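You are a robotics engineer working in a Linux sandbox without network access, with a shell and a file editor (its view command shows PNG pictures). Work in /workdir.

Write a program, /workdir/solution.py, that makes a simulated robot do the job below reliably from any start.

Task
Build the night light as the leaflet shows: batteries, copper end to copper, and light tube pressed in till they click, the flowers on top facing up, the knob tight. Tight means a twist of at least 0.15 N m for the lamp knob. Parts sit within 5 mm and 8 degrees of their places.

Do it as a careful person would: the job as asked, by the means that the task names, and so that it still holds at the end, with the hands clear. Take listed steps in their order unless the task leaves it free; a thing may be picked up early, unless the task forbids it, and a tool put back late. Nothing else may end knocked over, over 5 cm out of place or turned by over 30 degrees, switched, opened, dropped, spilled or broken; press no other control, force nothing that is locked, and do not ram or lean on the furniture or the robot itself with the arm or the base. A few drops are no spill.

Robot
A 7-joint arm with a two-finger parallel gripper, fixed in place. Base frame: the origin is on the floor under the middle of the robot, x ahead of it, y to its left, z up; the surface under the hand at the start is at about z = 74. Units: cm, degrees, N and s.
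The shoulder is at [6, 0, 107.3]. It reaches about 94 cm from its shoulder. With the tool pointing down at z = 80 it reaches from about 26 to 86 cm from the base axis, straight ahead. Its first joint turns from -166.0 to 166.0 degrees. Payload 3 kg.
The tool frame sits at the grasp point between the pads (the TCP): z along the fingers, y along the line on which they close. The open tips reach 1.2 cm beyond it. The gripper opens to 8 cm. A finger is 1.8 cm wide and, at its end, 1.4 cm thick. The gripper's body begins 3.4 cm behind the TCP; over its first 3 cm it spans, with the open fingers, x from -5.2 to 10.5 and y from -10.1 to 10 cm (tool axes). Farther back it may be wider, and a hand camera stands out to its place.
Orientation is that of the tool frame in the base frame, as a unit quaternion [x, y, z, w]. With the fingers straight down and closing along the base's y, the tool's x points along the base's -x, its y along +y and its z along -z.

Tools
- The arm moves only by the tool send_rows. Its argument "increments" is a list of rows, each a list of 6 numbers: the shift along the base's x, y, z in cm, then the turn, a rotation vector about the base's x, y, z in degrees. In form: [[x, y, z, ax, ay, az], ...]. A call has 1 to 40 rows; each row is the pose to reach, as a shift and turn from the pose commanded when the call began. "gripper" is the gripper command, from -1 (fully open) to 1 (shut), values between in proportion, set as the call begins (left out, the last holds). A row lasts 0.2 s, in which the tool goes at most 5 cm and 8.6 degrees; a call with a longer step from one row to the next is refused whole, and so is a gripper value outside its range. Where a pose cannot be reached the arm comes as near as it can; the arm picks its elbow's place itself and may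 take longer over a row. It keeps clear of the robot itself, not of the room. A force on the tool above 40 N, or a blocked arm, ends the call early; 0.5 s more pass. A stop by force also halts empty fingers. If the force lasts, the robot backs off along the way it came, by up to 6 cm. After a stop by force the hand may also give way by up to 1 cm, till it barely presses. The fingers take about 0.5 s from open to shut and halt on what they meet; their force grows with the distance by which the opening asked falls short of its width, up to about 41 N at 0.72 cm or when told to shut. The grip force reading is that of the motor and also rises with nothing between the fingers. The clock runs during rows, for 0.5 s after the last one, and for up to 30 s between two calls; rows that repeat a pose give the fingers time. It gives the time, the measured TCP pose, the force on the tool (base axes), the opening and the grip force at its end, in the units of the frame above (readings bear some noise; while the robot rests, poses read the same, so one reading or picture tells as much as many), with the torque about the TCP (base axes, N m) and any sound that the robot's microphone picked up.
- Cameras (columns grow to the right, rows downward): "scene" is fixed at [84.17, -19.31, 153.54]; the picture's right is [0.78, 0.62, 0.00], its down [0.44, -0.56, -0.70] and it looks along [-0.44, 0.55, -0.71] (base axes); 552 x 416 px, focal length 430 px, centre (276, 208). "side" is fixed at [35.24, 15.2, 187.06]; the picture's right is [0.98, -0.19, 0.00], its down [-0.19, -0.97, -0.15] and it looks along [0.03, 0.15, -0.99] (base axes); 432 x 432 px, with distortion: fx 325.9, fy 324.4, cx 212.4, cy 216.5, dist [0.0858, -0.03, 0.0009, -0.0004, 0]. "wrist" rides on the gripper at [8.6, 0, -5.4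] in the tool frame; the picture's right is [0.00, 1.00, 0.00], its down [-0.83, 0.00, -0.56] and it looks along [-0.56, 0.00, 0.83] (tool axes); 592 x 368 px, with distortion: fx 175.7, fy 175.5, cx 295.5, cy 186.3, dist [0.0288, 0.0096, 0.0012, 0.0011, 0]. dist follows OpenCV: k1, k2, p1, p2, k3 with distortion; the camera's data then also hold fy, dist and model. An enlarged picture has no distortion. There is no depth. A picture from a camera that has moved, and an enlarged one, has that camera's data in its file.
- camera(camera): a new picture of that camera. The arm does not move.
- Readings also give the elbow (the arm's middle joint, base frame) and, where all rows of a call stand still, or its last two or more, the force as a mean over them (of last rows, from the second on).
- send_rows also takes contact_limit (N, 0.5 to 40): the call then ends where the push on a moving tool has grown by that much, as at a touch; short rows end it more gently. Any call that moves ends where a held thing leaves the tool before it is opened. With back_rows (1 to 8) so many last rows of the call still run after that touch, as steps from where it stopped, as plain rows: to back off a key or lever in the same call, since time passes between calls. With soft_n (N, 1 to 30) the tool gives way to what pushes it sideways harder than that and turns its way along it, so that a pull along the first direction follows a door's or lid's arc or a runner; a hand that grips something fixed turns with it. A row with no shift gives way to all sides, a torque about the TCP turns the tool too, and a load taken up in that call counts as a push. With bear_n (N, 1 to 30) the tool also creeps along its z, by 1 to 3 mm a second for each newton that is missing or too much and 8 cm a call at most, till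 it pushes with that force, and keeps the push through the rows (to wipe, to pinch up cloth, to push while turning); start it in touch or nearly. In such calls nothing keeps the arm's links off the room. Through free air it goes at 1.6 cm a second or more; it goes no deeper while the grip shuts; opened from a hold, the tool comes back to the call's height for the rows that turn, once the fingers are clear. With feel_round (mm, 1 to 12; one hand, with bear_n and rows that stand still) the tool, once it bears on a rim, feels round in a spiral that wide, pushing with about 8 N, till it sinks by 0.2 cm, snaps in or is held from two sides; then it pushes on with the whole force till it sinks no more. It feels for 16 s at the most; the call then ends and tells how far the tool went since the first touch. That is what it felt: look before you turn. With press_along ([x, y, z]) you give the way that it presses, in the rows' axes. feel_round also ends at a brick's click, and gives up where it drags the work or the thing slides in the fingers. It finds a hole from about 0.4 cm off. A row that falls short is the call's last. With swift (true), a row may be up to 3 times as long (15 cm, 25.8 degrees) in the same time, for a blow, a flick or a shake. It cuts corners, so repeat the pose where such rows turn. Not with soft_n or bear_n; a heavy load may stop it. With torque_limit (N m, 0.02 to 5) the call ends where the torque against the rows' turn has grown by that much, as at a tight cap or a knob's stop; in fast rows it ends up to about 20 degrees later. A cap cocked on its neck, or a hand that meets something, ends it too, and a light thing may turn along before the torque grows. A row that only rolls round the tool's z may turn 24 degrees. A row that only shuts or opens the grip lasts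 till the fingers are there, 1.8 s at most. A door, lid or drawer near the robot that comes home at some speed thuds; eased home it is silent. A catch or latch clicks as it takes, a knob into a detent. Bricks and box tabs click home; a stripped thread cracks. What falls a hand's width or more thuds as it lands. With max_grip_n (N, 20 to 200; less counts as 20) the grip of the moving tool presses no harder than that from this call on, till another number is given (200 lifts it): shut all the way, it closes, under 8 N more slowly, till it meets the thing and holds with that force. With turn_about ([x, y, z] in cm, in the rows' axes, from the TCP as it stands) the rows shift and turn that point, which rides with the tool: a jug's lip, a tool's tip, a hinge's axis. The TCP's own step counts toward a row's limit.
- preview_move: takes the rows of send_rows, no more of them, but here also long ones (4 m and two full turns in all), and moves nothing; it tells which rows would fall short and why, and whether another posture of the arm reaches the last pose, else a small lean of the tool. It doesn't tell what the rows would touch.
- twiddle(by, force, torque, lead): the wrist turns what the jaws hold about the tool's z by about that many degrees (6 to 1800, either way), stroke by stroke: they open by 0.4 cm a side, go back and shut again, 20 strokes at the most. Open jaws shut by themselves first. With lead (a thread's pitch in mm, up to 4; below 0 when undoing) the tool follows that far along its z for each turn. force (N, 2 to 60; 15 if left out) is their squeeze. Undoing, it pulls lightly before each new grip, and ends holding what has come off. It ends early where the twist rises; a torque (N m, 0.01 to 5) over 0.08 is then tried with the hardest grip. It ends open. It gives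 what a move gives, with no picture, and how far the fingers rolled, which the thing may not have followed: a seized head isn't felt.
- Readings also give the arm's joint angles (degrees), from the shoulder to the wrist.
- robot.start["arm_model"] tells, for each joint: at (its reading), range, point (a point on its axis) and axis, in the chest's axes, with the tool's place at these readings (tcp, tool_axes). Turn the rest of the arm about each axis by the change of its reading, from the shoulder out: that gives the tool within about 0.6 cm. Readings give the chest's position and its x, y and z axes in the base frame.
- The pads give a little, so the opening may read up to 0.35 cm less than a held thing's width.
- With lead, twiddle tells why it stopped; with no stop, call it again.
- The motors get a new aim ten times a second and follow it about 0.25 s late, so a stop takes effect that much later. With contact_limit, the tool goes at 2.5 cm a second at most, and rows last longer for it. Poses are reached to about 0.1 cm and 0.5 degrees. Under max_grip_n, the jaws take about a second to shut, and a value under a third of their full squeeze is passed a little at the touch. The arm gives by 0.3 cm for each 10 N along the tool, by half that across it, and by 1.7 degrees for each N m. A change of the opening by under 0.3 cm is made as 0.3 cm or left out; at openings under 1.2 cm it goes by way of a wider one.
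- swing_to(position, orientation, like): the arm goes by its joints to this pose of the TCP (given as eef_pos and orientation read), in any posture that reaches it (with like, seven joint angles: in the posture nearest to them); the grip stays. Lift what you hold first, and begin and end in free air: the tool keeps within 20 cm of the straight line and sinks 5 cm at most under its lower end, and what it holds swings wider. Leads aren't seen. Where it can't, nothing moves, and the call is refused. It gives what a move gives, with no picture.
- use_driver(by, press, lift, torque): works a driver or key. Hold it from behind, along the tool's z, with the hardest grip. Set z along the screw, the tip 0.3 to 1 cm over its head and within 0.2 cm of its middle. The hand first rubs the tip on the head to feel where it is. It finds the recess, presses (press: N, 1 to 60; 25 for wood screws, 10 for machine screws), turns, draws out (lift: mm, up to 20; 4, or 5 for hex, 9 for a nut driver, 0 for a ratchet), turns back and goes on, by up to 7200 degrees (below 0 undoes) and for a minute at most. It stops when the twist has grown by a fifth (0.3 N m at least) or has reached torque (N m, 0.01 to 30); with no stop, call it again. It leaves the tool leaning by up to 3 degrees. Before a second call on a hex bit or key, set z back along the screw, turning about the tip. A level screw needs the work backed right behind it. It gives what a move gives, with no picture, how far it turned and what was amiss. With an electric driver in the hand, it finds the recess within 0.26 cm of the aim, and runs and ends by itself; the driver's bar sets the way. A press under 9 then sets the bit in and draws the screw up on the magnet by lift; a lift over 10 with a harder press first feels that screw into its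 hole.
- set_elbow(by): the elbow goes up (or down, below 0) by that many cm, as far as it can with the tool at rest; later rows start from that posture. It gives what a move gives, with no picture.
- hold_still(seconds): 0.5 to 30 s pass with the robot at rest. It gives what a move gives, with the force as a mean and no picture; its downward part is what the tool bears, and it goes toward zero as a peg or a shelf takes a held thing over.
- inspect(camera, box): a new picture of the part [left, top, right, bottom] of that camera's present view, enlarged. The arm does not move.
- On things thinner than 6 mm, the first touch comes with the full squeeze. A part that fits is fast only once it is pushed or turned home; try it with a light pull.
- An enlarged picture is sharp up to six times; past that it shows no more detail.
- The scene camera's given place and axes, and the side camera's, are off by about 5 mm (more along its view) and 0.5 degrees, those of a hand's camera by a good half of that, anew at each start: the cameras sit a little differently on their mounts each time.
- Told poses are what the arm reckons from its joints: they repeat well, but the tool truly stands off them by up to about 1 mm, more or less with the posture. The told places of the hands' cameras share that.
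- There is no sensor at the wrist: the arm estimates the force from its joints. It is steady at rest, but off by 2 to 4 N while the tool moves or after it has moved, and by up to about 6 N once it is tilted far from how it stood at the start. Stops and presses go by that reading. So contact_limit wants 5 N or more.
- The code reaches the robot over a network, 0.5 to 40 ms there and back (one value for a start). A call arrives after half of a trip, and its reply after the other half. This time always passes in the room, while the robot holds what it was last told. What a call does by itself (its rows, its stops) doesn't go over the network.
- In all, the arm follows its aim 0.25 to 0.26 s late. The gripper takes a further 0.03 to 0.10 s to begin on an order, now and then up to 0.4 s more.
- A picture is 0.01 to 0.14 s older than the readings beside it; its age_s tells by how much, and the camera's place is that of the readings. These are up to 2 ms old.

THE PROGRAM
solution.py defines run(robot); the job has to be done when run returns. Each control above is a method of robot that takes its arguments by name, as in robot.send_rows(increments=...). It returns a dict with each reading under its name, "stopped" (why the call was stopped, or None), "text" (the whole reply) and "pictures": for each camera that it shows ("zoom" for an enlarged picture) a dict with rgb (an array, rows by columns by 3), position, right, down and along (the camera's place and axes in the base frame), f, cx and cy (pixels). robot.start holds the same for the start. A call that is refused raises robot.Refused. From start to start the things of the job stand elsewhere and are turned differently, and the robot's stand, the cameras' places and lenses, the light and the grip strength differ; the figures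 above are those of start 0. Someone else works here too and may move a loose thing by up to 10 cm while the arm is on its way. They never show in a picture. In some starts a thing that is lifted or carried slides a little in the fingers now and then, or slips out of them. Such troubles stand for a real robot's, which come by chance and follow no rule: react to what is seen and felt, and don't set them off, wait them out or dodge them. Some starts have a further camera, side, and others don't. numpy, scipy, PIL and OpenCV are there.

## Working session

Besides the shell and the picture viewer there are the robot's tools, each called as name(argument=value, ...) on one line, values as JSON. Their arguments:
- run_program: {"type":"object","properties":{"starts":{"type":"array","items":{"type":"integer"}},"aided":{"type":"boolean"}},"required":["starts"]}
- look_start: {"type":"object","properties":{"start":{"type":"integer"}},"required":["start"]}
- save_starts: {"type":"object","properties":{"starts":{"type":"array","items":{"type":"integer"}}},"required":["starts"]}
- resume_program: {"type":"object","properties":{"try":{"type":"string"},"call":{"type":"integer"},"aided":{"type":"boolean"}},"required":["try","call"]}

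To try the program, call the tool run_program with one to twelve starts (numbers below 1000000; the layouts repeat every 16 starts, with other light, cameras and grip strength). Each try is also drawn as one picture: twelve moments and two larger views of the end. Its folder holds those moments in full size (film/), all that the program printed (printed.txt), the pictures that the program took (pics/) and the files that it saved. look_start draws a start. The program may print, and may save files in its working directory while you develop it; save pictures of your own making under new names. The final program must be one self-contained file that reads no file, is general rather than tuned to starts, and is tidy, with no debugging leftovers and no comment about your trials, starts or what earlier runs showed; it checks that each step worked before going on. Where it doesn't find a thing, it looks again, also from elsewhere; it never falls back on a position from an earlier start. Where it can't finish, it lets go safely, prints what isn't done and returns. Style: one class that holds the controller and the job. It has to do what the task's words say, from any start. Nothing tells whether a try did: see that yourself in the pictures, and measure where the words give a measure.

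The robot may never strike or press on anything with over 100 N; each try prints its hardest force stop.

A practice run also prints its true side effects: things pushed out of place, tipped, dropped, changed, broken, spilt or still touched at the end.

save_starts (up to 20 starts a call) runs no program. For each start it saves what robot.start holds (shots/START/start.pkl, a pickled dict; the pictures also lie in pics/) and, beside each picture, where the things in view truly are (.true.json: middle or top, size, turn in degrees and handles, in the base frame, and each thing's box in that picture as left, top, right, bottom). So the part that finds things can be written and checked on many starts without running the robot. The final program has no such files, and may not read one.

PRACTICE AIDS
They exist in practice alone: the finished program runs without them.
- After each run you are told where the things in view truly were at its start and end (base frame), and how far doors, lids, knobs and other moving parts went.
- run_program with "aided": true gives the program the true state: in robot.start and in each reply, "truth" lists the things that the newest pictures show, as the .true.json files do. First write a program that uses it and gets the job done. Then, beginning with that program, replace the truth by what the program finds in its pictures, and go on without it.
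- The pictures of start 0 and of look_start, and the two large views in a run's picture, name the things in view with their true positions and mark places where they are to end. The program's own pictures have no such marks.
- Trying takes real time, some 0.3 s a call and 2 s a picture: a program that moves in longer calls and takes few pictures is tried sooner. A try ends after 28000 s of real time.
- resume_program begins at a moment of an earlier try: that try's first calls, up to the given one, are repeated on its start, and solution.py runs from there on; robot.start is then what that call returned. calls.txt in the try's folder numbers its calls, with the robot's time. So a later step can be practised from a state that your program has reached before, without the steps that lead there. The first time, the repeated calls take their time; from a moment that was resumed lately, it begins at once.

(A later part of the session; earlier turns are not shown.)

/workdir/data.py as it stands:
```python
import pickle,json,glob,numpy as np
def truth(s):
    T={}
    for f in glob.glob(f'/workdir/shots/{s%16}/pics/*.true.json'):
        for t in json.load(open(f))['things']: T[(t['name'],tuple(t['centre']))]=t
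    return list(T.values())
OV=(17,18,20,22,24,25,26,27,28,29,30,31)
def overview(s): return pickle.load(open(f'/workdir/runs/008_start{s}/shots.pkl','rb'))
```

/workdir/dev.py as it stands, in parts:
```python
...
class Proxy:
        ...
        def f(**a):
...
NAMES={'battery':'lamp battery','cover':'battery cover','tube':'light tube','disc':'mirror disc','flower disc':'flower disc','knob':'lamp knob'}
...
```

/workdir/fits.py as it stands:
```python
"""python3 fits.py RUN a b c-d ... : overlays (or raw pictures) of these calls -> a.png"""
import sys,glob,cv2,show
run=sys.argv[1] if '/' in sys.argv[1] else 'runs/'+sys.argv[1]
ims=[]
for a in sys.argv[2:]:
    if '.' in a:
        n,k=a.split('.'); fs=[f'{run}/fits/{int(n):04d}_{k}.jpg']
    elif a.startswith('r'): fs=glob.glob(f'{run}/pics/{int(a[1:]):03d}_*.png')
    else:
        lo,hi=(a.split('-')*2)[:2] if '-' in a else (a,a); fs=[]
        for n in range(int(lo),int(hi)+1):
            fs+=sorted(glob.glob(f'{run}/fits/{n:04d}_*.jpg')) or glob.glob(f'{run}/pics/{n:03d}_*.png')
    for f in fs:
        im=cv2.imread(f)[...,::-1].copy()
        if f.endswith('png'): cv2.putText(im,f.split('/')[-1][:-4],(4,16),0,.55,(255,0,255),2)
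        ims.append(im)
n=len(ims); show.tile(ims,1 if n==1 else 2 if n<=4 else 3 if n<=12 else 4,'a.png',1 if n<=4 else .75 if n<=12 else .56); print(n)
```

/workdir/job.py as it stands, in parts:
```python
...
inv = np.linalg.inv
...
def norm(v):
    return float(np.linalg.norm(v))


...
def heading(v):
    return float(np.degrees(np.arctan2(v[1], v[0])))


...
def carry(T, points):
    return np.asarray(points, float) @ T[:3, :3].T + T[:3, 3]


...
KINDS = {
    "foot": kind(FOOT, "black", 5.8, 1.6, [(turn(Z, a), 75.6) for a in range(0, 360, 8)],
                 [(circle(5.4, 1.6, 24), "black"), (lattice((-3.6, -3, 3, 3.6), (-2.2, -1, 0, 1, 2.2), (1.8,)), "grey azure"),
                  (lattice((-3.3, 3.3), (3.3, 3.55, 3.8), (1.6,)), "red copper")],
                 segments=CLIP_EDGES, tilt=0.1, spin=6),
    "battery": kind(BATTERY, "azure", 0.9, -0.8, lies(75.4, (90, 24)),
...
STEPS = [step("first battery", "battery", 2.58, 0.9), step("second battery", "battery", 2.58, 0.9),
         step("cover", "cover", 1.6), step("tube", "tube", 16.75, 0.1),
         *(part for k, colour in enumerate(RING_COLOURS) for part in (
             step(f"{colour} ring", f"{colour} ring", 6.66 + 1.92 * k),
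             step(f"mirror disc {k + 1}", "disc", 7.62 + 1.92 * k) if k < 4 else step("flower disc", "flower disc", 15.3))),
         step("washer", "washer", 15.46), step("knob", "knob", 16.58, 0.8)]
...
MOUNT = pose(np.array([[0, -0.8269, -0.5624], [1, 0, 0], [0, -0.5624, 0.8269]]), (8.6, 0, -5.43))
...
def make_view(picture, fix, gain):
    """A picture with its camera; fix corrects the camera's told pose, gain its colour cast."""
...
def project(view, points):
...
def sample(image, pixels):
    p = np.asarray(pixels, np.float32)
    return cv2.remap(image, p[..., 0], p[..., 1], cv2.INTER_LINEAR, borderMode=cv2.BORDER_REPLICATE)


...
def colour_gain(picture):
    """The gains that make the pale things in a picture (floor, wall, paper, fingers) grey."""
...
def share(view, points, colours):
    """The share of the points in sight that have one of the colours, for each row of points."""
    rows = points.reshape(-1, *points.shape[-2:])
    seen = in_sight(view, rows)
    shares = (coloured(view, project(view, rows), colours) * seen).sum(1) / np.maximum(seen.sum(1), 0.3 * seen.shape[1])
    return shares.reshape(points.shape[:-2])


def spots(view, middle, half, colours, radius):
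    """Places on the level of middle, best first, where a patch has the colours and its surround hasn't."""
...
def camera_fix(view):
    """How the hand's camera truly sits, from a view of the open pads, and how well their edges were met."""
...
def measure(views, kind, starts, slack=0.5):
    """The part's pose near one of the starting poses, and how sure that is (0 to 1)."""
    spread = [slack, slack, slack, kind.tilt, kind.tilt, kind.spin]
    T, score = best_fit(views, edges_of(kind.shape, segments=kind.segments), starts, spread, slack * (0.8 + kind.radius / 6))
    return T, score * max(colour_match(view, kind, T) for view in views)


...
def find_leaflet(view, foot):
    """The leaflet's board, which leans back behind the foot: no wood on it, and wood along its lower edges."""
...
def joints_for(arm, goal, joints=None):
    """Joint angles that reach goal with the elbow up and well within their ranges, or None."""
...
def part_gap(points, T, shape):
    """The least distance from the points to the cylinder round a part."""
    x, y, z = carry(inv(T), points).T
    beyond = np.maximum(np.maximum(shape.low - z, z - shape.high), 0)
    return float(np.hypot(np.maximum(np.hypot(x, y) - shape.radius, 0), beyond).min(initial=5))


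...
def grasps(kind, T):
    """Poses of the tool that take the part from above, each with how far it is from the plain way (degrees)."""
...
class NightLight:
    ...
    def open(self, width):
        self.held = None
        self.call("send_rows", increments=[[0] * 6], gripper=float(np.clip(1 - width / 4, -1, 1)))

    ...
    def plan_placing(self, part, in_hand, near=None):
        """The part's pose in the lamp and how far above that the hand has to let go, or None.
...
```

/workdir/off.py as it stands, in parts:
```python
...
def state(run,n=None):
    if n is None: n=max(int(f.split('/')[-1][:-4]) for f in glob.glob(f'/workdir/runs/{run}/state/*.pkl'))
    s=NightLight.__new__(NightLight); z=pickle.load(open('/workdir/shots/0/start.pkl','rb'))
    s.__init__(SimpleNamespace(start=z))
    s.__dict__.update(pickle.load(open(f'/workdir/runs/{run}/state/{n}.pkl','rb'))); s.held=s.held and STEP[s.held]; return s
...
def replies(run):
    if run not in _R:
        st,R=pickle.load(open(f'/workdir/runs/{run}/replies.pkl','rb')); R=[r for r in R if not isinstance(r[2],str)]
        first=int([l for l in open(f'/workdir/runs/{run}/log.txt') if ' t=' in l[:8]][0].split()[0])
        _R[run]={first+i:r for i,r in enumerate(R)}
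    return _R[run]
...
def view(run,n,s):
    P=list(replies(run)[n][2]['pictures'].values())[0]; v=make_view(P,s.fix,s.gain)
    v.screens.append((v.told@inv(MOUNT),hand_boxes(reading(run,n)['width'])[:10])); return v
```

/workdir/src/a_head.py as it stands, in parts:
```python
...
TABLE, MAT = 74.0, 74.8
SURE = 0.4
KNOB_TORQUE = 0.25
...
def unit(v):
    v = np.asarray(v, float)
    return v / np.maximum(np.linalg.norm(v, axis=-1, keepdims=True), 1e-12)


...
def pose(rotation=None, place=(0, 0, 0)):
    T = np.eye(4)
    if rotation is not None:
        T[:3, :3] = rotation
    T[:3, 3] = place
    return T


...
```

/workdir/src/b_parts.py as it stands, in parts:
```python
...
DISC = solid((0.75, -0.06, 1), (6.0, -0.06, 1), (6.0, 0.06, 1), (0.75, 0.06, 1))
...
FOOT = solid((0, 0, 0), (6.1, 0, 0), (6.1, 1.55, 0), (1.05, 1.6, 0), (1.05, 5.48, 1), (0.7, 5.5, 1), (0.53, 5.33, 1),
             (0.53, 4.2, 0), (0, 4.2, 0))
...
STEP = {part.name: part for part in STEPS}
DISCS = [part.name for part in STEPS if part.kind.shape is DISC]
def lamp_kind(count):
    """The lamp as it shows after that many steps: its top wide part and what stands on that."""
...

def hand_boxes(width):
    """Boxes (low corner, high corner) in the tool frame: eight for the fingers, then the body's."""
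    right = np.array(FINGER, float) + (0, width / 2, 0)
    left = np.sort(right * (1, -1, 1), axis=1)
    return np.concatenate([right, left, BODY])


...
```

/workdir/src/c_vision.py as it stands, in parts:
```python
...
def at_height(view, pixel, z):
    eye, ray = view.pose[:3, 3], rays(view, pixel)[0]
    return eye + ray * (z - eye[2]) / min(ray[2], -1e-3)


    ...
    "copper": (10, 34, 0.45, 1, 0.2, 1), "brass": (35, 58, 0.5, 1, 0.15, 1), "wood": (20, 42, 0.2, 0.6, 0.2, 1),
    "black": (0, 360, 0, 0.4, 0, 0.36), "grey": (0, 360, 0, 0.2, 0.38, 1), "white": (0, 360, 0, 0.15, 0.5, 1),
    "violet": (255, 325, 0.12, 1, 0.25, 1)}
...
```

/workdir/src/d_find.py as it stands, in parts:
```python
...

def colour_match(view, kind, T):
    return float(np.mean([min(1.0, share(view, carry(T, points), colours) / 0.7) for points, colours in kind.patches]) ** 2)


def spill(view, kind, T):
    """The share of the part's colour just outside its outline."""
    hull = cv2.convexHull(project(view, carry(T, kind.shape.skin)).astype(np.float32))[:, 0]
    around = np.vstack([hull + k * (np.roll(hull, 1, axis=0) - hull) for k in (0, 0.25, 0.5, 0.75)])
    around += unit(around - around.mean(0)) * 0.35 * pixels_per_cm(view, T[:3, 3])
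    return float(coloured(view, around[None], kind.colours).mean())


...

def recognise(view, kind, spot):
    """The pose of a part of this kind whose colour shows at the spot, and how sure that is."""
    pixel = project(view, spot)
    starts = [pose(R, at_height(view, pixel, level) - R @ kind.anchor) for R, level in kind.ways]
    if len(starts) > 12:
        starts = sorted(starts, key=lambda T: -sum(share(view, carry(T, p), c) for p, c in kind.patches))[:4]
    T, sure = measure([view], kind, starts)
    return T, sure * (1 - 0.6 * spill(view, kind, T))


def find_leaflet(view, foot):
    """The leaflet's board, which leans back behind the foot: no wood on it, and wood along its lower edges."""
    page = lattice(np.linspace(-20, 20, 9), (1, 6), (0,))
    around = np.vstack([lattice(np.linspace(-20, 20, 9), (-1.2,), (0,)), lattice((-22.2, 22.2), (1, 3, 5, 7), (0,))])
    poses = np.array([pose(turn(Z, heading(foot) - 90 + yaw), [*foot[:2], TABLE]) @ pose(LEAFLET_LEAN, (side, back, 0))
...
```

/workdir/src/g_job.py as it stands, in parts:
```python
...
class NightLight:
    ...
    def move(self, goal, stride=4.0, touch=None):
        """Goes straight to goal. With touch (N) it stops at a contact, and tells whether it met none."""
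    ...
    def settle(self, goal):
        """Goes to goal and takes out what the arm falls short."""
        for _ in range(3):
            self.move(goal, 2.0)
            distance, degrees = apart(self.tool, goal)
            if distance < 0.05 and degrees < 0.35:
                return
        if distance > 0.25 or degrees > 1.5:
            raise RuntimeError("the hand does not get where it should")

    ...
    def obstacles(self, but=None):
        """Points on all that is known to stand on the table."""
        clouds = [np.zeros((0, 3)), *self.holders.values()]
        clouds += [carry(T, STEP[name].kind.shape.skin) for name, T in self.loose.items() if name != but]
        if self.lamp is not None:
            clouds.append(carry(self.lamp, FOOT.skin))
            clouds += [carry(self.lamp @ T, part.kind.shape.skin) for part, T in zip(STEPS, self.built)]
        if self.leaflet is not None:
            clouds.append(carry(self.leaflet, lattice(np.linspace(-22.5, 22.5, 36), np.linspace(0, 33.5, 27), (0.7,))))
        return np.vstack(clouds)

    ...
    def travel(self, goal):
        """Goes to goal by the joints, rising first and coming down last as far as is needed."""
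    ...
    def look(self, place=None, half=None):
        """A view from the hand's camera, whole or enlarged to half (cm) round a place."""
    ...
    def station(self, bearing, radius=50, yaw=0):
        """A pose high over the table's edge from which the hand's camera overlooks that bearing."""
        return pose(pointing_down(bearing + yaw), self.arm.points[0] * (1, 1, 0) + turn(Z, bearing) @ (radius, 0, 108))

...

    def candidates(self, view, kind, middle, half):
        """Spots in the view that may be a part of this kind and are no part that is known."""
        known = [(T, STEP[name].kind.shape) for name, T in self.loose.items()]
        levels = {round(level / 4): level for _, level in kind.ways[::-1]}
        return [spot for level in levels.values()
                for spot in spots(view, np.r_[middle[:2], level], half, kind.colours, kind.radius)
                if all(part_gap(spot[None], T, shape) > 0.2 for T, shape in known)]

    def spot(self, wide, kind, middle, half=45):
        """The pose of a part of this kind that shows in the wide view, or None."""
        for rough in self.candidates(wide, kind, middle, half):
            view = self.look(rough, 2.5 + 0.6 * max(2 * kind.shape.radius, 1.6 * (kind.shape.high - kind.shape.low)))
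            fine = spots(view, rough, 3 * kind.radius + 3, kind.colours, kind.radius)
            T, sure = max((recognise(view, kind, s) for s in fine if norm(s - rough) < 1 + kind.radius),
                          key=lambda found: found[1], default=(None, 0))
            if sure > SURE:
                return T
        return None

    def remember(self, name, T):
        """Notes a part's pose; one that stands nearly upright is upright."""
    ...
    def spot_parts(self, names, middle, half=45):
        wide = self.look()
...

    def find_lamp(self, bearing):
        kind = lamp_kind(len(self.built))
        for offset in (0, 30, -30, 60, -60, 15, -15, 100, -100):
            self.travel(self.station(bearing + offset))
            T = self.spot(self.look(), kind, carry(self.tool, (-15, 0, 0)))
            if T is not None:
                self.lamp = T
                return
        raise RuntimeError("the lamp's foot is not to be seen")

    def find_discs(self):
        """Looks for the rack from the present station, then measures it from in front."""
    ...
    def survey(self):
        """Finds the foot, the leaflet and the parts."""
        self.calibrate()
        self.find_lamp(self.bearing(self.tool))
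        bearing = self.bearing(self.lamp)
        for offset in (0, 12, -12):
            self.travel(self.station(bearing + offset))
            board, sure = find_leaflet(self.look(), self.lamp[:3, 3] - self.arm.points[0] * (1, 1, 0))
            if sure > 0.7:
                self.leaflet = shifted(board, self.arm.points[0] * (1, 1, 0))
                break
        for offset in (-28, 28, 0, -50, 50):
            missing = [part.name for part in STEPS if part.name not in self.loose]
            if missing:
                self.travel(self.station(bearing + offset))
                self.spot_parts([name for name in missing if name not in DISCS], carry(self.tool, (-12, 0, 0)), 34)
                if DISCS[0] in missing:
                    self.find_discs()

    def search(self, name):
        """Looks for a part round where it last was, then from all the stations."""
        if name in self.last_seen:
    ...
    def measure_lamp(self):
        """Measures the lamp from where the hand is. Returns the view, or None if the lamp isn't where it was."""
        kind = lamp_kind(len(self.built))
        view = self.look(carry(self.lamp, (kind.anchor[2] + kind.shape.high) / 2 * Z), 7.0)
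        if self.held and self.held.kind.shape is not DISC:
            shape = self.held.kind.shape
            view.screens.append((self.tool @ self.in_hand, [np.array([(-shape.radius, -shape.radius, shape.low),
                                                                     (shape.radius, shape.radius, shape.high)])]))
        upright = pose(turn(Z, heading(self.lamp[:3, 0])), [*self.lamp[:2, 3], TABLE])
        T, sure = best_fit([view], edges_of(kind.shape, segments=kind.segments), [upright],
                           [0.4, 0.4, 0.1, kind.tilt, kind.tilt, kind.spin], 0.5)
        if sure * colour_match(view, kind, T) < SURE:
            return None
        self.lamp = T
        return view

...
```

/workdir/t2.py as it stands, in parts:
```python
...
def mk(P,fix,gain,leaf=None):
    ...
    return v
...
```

```bash
cd /workdir && grep -A12 "^ 137 " runs/020_start2/log.txt | cut -c1-260; python3 - <<'EOF'
from off import *
for r in ('020_start0','020_start1','020_start2'):
    s=state(r); print(r,s.lamp[:3,3],None if s.leaflet is None else (s.leaflet[:3,3],heading(s.leaflet[:3,0])))
print(replies('020_start2')[140][2]['text'])
s=state('020_start1'); part=STEPS[0]; T=s.loose[part.name]
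G=grasps(part.kind,T); print(len(G))
for tool,a in G:
    j=joints_for(s.arm,tool); print(a,tool[:3,3],j is not None and j.round(), s.plan_placing(part,inv(tool)@T) is not None)
EOF
```

```text
 137 t=163.3 cpu=0.0 send_rows n=1 to=[0, 0, 0, 0, 0, 0] gripper=1.0 max_grip_n=200 -> p=[18.91, 82.27, 78.85] F=[2.5, -1.4, -0.6] w=3.51  
 138 t=164.8 cpu=0.0 send_rows n=5 to=[0.0, 0.0, 3.0, 0.0, 0.0, 0.0] -> p=[18.9, 82.24, 81.87] F=[3.3, -1.5, -2.8] w=3.51  
 139 t=165.7 cpu=0.0 send_rows n=1 to=[0.0, 0.0, 3.0, 0.0, 0.0, 0.0] -> p=[18.92, 82.3, 84.91] F=[1.7, -1.8, -0.9] w=3.51  
 140 t=168.1 cpu=1.1 swing_to position=[46.9, 64.8, 88.4] like=[58.0, 43.0, 0.0, 90.0, 0.0, 27.0, -0.0] -> p=[39.91, 71.74, 87.69] F=[11.1, -4.8, 2.3] w=0.0 the held thing left the tool; the commanded pose is now the measured one 
!!! cover it slipped out of the fingers
 141 t=169.6 cpu=0.0 send_rows n=1 to=[0, 0, 0, 0, 0, 0] gripper=0.7 -> p=[39.83, 71.74, 87.7] F=[4.5, -0.5, -0.2] w=1.2  
 142 t=173.4 cpu=0.0 send_rows n=9 to=[0.0, 0.0, 8.0, 0.0, 0.0, 0.0] contact_limit=15 -> p=[38.67, 72.24, 95.37] F=[3.6, -1.6, -2.2] w=1.2  
=== do cover (state 142)
 143 t=175.5 cpu=0.9 swing_to position=[35.5, 62.5, 97.5] like=[65.0, 30.0, -0.0, 90.0, 0.0, 60.0, 0.0] -> p=[35.56, 62.43, 97.53] F=[0.5, -0.6, 0.0] w=1.2  
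 144 t=None cpu=0.0 camera camera=wrist
 145 t=None cpu=0.1 inspect camera=wrist box=[237.0, 143.0, 403.0, 246.0]
       fit0 measure score 0.87 at [36.5  74.73 74.86] axis [-0.  0.  1.]
       measure sure 0.87
020_start0 [45.98 50.62 74.04] (array([63.17, 63.85, 74.  ]), -41.4312756484666)
020_start1 [55.06 55.72 73.75] (array([73.44, 67.51, 74.  ]), -41.36383539249685)
020_start2 [43.3  59.06 74.05] (array([53.63, 73.38, 74.  ]), -56.25116899299221)
time: 168.1
eef_pos: [39.91, 71.74, 87.69]
orientation: [-0.514, 0.839, 0.092, 0.153]
force: [11.1, -4.8, 2.3]
wrist_torque: [0.33, 1.02, 0.4]
width: 0.0
finger_force: 19.5
joint angles: [64.7, 48.2, 0.3, 81.5, -2.1, 29.8, 3.4]
elbow: [18.41, 26.19, 122.21]
chest position: [0.12, -0.07, 107.32]
chest axes: [[1.0, -0.001, -0.0011], [0.001, 1.0, 0.0004], [0.0011, -0.0004, 1.0]]
stopped: the held thing left the tool; the commanded pose is now the measured one
18
48 [34.25 73.89 75.43] False True
36 [34.32 73.78 75.55] False True
24 [34.4  73.65 75.64] False True
12 [34.5 73.5 75.7] False True
0 [34.59 73.36 75.72] [ 86.  78. -38.  47.  42.  64. 113.] True
12 [34.69 73.21 75.7 ] [ 69.  66.  -3.  63.  18.  45. 113.] True
24 [34.78 73.07 75.64] [66. 64.  0. 69. 33. 38. 98.] True
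36 [34.87 72.94 75.55] [65. 63.  0. 72. 54. 37. 79.] True
48 [34.94 72.83 75.43] [63. 64.  1. 72. 73. 41. 63.] True
48 [34.94 72.83 75.43] [  63.   64.    1.   72.   73.   42. -117.] True
36 [34.87 72.94 75.55] [  65.   63.    0.   72.   54.   37. -101.] True
24 [34.78 73.07 75.64] [ 66.  64.   0.  69.  33.  38. -82.] True
12 [34.69 73.21 75.7 ] [ 67.  66.  -0.  63.  14.  45. -65.] True
0 [34.59 73.36 75.72] [ 69.  72.   0.  49.  -1.  58. -54.] True
12 [34.5 73.5 75.7] False True
24 [34.4  73.65 75.64] False True
36 [34.32 73.78 75.55] False True
48 [34.25 73.89 75.43] False True
```

```bash
cd /workdir && python3 - <<'EOF'
from off import *
s=state('020_start0'); k=KINDS['foot']
for n in (8,14,25):
    v=view('020_start0',n,s)
    T,sure=measure([v],k,[s.lamp]); print(n,sure,T[:3,3],[share(v,carry(T,p),c) for p,c in k.patches])
    for p,c in k.patches[::2]:
        print(cv2.cvtColor(sample(v.rgb,project(v,carry(T,p))[None]),cv2.COLOR_RGB2HSV)[0][::2 if len(p)>10 else 1].T)
EOF
python3 fits.py 020_start0 r56 r64 r70 72 r29 51
```

```text
8 0.6707113072794689 [45.93 51.02 73.75] [array(0.83), array(0.8), array(1.)]
[[229.86 218.   229.88 220.02 229.62 212.58 218.93 222.61 222.55 219.67 225.32 225.12]
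 [  0.09   0.1    0.08   0.11   0.08   0.08   0.1    0.09   0.09   0.09   0.08   0.1 ]
 [  0.33   0.28   0.32   0.32   0.31   0.36   0.31   0.39   0.31   0.32   0.33   0.3 ]]
[[5.37 6.42 6.2  5.87 5.57 6.81]
 [0.64 0.7  0.66 0.63 0.68 0.67]
 [0.73 0.82 0.8  0.76 0.82 0.82]]
14 0.6423591416768123 [46.07 50.81 73.76] [array(0.96), array(0.9), array(1.)]
[[221.68 219.63 210.75 212.32 232.92 240.43 219.39  45.4  203.1  242.54 210.63 216.72]
 [  0.06   0.1    0.07   0.09   0.09   0.07   0.07   0.04   0.05   0.06   0.06   0.08]
 [  0.25   0.23   0.27   0.29   0.28   0.26   0.26   0.37   0.24   0.25   0.23   0.21]]
[[5.62 5.62 5.92 5.34 5.68 6.29]
 [0.62 0.68 0.67 0.64 0.67 0.67]
 [0.63 0.72 0.73 0.6  0.69 0.7 ]]
25 0.4978560855084157 [46.28 50.73 73.71] [array(0.92), array(0.8), array(0.5)]
[[211.92 234.02 224.19 218.05 220.27 218.72 212.63 231.57 229.62 231.23 212.73 223.14]
 [  0.1    0.1    0.08   0.08   0.08   0.08   0.09   0.1    0.08   0.09   0.1    0.1 ]
 [  0.28   0.24   0.28   0.28   0.27   0.32   0.26   0.24   0.27   0.28   0.29   0.27]]
[[45.04 43.36 41.72 22.62  8.36  6.01]
 [ 0.63  0.67  0.76  0.74  0.68  0.68]
 [ 0.62  0.76  0.48  0.31  0.64  0.74]]
4
```

View /workdir/a.png

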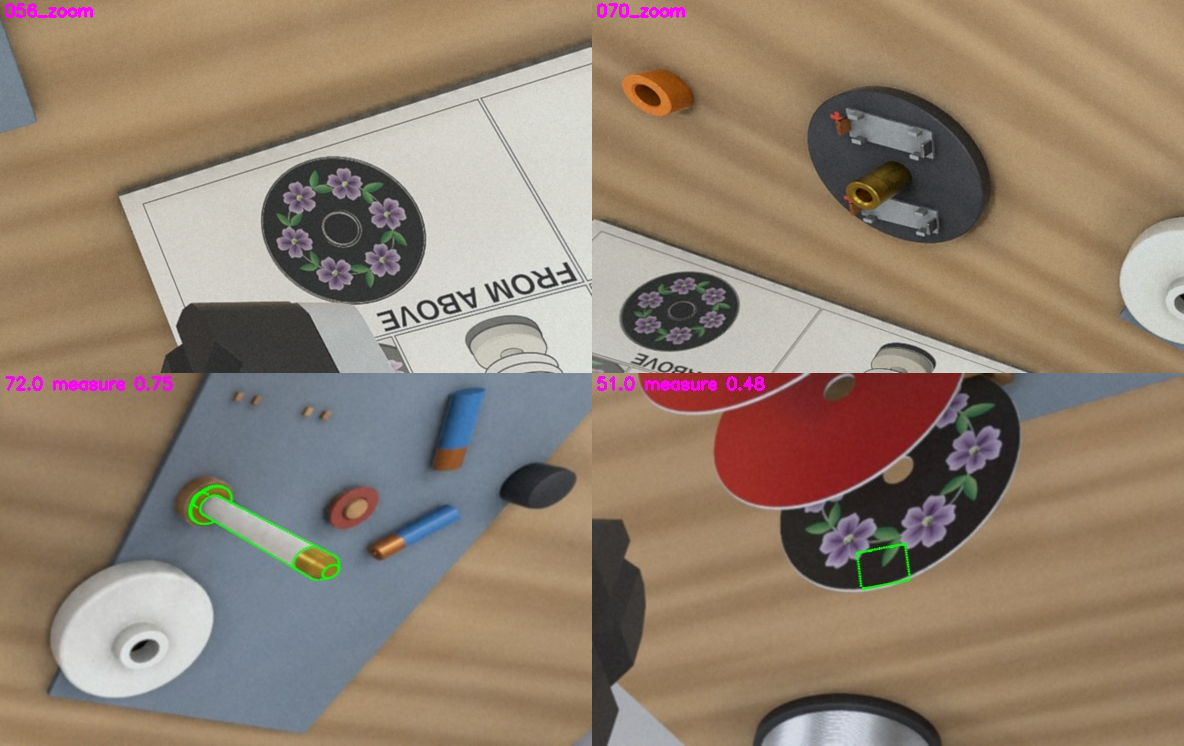

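```bash
cd /workdir && python3 - <<'EOF'
import re
s=open('fits.py').read()
s=s.replace("""fs=glob.glob(f'{run}/pics/{int(a[1:]):03d}_*.png')""","""fs=[int(a[1:])]""").replace("""or glob.glob(f'{run}/pics/{n:03d}_*.png')""","""or ([n] if n in R() and R()[n][2].get('pictures') else [])""")
s=s.replace("""        im=cv2.imread(f)[...,::-1].copy()
        if f.endswith('png'): cv2.putText(im,f.split('/')[-1][:-4],(4,16),0,.55,(255,0,255),2)
""","""        if isinstance(f,int): im=list(R()[f][2]['pictures'].values())[0]['rgb'].copy(); cv2.putText(im,str(f),(4,16),0,.55,(255,0,255),2)
        else: im=cv2.imread(f)[...,::-1].copy()
""").replace("ims=[]\n","ims=[]\ndef R():\n    import off; return off.replies(run.split('/')[-1])\n",1)
open('fits.py','w').write(s)
EOF
cat > t3.py <<'EOF'
from off import *
import data,collections
from dev import NAMES
from t2 import mk
try: CAL=pickle.load(open('cal2.pkl','rb'))
except FileNotFoundError:
    CAL={}
    for s in data.OV:
        S=data.overview(s); tr=data.truth(s); gain=colour_gain(S[2]); fix,sc=camera_fix(make_view(S[4],np.eye(4),gain))
        foot=np.array([t['centre'] for t in tr if 'foot' in t['name']][0]); CAL[s]=(fix,gain,find_leaflet(mk(S[2],fix,gain),foot)[0])
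    pickle.dump(CAL,open('cal2.pkl','wb'))
if __name__=='__main__':
  out=collections.defaultdict(list)
  for s in data.OV:
    S=data.overview(s); tr=data.truth(s); fix,gain,L=CAL[s]
    for sort,kind in KINDS.items():
        if 'disc' in sort: continue
        name='lamp foot' if sort=='foot' else NAMES.get(sort,sort); ts=[np.array(t['centre']) for t in tr if name in t['name']]
        row=''
        for i in (0,2,5):
            v=mk(S[i],fix,gain,L); tool=v.told@inv(MOUNT); mid=carry(tool,(-12,0,0))
            levels={round(l/4):l for _,l in kind.ways[::-1]}
            sp=[p for l in levels.values() for p in spots(v,np.r_[mid[:2],l],34,kind.colours,kind.radius)]
            r=''
            for t in ts:
                if np.abs(t-mid)[:2].max()>31: r+='.'; continue
                k=[j for j,p in enumerate(sp) if norm((p-t)[:2])<2.5]; r+=str(k[0]) if k else 'X'
            row+=f'{r}/{len(sp)} '
        out[sort].append(row)
  for k,v in out.items(): print(f'{k:12s}','|'.join(v))
EOF
python3 t3.py
```

```text
foot         ./1 0/3 ./3 |0/1 0/1 0/2 |0/1 0/2 0/2 |0/1 0/3 0/3 |0/1 0/1 0/2 |./1 0/1 ./2 |0/1 0/1 0/2 |0/1 0/2 0/3 |0/1 0/1 0/2 |0/1 0/2 ./3 |0/1 0/3 0/3 |0/1 0/1 0/2 
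battery      01/2 0X/1 ../0 |10/2 10/2 ../0 |10/2 ../0 ../0 |10/2 .0/1 ../0 |10/2 0./2 ../0 |10/2 .0/1 ../0 |01/2 .0/1 ../0 |01/2 .0/1 ../0 |10/2 0./1 ../0 |01/2 0./1 ../0 |10/2 .0/1 ../0 |10/2 10/2 ../0 
cover        0/5 ./5 ./4 |0/5 0/5 ./4 |0/5 0/5 ./5 |0/5 0/4 ./4 |0/5 ./5 ./4 |0/4 0/5 ./5 |0/5 ./4 ./5 |0/5 ./4 ./4 |0/5 0/5 ./5 |0/5 ./5 ./5 |0/5 ./3 ./3 |0/5 ./5 ./5 
tube         2/7 3/8 ./5 |3/8 3/9 ./6 |3/7 3/8 ./5 |3/6 2/7 ./6 |4/6 2/6 ./5 |3/4 4/9 ./4 |2/8 2/7 ./7 |3/9 1/8 ./7 |3/8 3/7 ./6 |3/9 3/9 ./4 |2/8 2/8 ./7 |3/7 3/9 ./6 
washer       0/1 ./5 ./5 |0/3 3/5 ./5 |0/1 ./5 ./5 |0/3 ./5 ./5 |0/1 2/5 ./5 |0/2 4/5 ./5 |0/3 ./5 ./5 |0/3 ./5 ./5 |0/3 1/4 ./5 |0/2 X/5 ./5 |0/3 ./5 ./5 |0/1 3/4 ./5 
knob         /5 /5 /5 |/5 /5 /5 |/5 /5 /5 |/5 /5 /5 |/5 /5 /5 |/5 /5 /5 |/5 /5 /5 |/5 /5 /5 |/5 /5 /5 |/5 /5 /5 |/5 /5 /5 |/5 /5 /5 
red ring     ./1 0/5 0/5 |./3 0/5 0/5 |./1 0/5 0/5 |./3 0/5 0/5 |./1 ./5 0/5 |./2 0/5 0/5 |./3 ./5 X/5 |./3 0/5 0/5 |./3 ./4 0/5 |./2 ./5 0/5 |./3 0/5 0/5 |./1 0/4 0/5 
orange ring  ./0 0/1 0/1 |./0 0/1 0/1 |./1 0/1 0/1 |./0 0/1 0/1 |./0 ./1 0/1 |./0 0/1 0/1 |./0 0/1 0/1 |./0 0/1 0/1 |./0 0/1 0/1 |./0 0/1 0/1 |./1 0/2 0/1 |./0 0/1 0/1 
yellow ring  ./1 0/2 0/1 |./2 ./3 0/2 |./2 0/2 0/1 |./1 ./1 0/2 |./2 ./1 0/2 |./1 ./3 0/1 |./2 ./1 0/1 |./2 0/1 0/2 |./1 0/3 0/2 |./2 0/2 0/1 |./1 ./1 0/2 |./2 ./3 0/2 
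green ring   ./0 0/1 0/3 |./0 ./1 0/3 |./1 0/1 0/2 |./0 0/1 0/2 |./0 0/1 0/1 |./0 ./0 X/0 |./0 ./0 0/1 |./1 0/2 0/2 |./0 0/1 0/2 |./0 0/1 0/2 |./0 0/1 0/2 |./0 0/1 0/1 
blue ring    ./0 0/1 0/1 |./0 0/1 0/1 |./0 0/1 0/1 |./0 0/1 0/1 |./0 ./1 0/1 |./0 0/1 0/1 |./0 0/1 0/1 |./0 0/1 0/1 |./0 0/1 0/1 |./0 ./1 0/1 |./0 0/1 0/1 |./0 0/1 0/1 
```

```bash
cd /workdir && cat > ed.py <<'EOF'
def rep(f,a,b,n=1):
    p='/workdir/src/'+f; s=open(p).read(); assert s.count(a)>=1,(f,a[:60]); assert n!=1 or s.count(a)==1,('many',a[:60]); open(p,'w').write(s.replace(a,b))
def fn(f,name,new):
    """replace the function or method of that name"""
    import re
    p='/workdir/src/'+f; s=open(p).read(); m=re.search(r'^( *)def '+name+r'\(',s,re.M); ind=m.group(1)
    e=re.compile(r'^ {0,%d}\S'%len(ind),re.M).search(s,s.index('\n',m.start()))
    end=e.start() if e else len(s); tail=len(s[:end])-len(s[:end].rstrip('\n'))
    open(p,'w').write(s[:m.start()]+new.strip('\n')+'\n'*tail+s[end:] if new.strip() else s[:m.start()]+s[end:])
EOF
python3 - <<'EOF'
from ed import *
rep('c_vision.py','"black": (0, 360, 0, 0.4, 0, 0.36)','"black": (0, 360, 0, 0.4, 0, 0.4)')
fn('d_find.py','colour_match','''
def colour_match(view, kind, T):
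    """How well the part's colours show where they should; a disc that is seen edge-on shows none."""
    if kind.shape is DISC and abs(unit(view.pose[:3, 3] - T[:3, 3]) @ T[:3, 2]) < 0.2:
        return 1.0
    return float(np.mean([min(1.0, share(view, carry(T, points), colours) / 0.6) for points, colours in kind.patches]) ** 2)
''')
fn('d_find.py','recognise','''
def recognise(view, kind, spot):
    """The pose of a part of this kind whose colour shows at the spot, and how sure that is."""
    ways, found = [(R, level) for R, level in kind.ways if abs(level - spot[2]) < 3], []
    for tried in (4, 1) if len(ways) > 12 else (12,):
        starts = [pose(R, at_height(view, project(view, spot), level) - R @ kind.anchor) for R, level in ways]
        starts.sort(key=lambda T: -sum(share(view, carry(T, points), colours) for points, colours in kind.patches))
        T, sure = measure([view], kind, starts[:tried])
        found.append((T, sure * (1 - 0.6 * spill(view, kind, T))))
        spot = carry(T, kind.anchor)
        if not 0.15 < sure < PLAIN:
            break
    return max(found, key=lambda f: f[1])
''')
rep('a_head.py','SURE = 0.4','SURE, PLAIN = 0.4, 0.62     # how sure a fit has to be to count, and to leave no doubt')
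rep('b_parts.py','def hand_boxes(width):','''def bounds(shape):
    return np.array([(-shape.radius, -shape.radius, shape.low), (shape.radius, shape.radius, shape.high)])


def hand_boxes(width):''')
fn('g_job.py','candidates','''
    def candidates(self, view, kind, middle, half):
        """Spots in the view that may be a part of this kind, leaving out what shows of the known parts."""
        known = [(T, STEP[name].kind.shape) for name, T in self.loose.items()]
        if self.lamp is not None and kind.colours and kind in KINDS.values() and kind is not KINDS["foot"]:
            known += [(self.lamp, FOOT), *((self.lamp @ T, part.kind.shape) for part, T in zip(STEPS, self.built))]
        eye, levels = view.pose[:3, 3], {}
        for _, level in kind.ways:
            levels.setdefault(round(level / 4), level)
        return [spot for level in levels.values()
                for spot in spots(view, np.r_[middle[:2], level], half, kind.colours, kind.radius)
                if all(part_gap(spot + np.outer(np.arange(0, 20, 0.1), unit(eye - spot)), T, shape) > 0.08 for T, shape in known)]
''')
fn('g_job.py','spot','''
    def spot(self, wide, kind, middle, half=45):
        """The pose of a part of this kind that shows in the wide view, or None."""
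        found = [(None, SURE + 0.1)]
        for rough in self.candidates(wide, kind, middle, half):
            view = self.look(rough, 2.5 + 0.6 * max(2 * kind.shape.radius, 1.6 * (kind.shape.high - kind.shape.low)))
            found += [recognise(view, kind, spot) for spot in spots(view, rough, 3 * kind.radius + 3, kind.colours, kind.radius)
                      if norm(spot - rough) < 1 + kind.radius]
            if max(sure for _, sure in found) > PLAIN:
                break
        return max(found, key=lambda f: f[1])[0]
''')
rep('g_job.py','''        for offset in (-28, 28, 0, -50, 50):
            missing = [part.name for part in STEPS if part.name not in self.loose]
            if missing:
                self.travel(self.station(bearing + offset))
                self.spot_parts([name for name in missing if name not in DISCS], carry(self.tool, (-12, 0, 0)), 34)
                if DISCS[0] in missing:
                    self.find_discs()
''','''        for offset in (-28, 28, 0, -50, 50):
            if DISCS[0] not in self.loose:
                self.travel(self.station(bearing + offset))
                self.find_discs()
        for offset in (-28, 28, 0, -50, 50):
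            missing = [part.name for part in STEPS if part.name not in [*self.loose, *DISCS]]
            if missing:
                self.travel(self.station(bearing + offset))
                self.spot_parts(missing, carry(self.tool, (-12, 0, 0)), 34)
''')
rep('g_job.py','''            shape = self.held.kind.shape
            view.screens.append((self.tool @ self.in_hand, [np.array([(-shape.radius, -shape.radius, shape.low),
                                                                     (shape.radius, shape.radius, shape.high)])]))
''','''            view.screens.append((self.tool @ self.in_hand, [bounds(self.held.kind.shape)]))
''')
rep('g_job.py','''        if self.lamp is not None and kind.colours and kind in KINDS.values() and kind is not KINDS["foot"]:''','''        if self.lamp is not None:''')
rep('g_job.py','''        kind = lamp_kind(len(self.built))
        for offset in (0, 30, -30, 60, -60, 15, -15, 100, -100):
            self.travel(self.station(bearing + offset))
            T = self.spot(self.look(), kind, carry(self.tool, (-15, 0, 0)))
            if T is not None:
                self.lamp = T
                return
''','''        kind = lamp_kind(len(self.built))
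        for offset in (0, 30, -30, 60, -60, 15, -15, 100, -100):
            self.travel(self.station(bearing + offset))
            before, self.lamp = self.lamp, None
            T = self.spot(self.look(), kind, carry(self.tool, (-15, 0, 0)))
            self.lamp = before if T is None else T
            if T is not None:
                return
''')
rep('g_job.py','for _ in range(3):\n            self.move(goal, 2.0)','for _ in range(2):\n            self.move(goal, 2.0)')
rep('g_job.py','if distance < 0.05 and degrees < 0.35','if distance < 0.1 and degrees < 0.6')
EOF
sh build.sh; python3 -c "import job"
```

```text
(no output)
```

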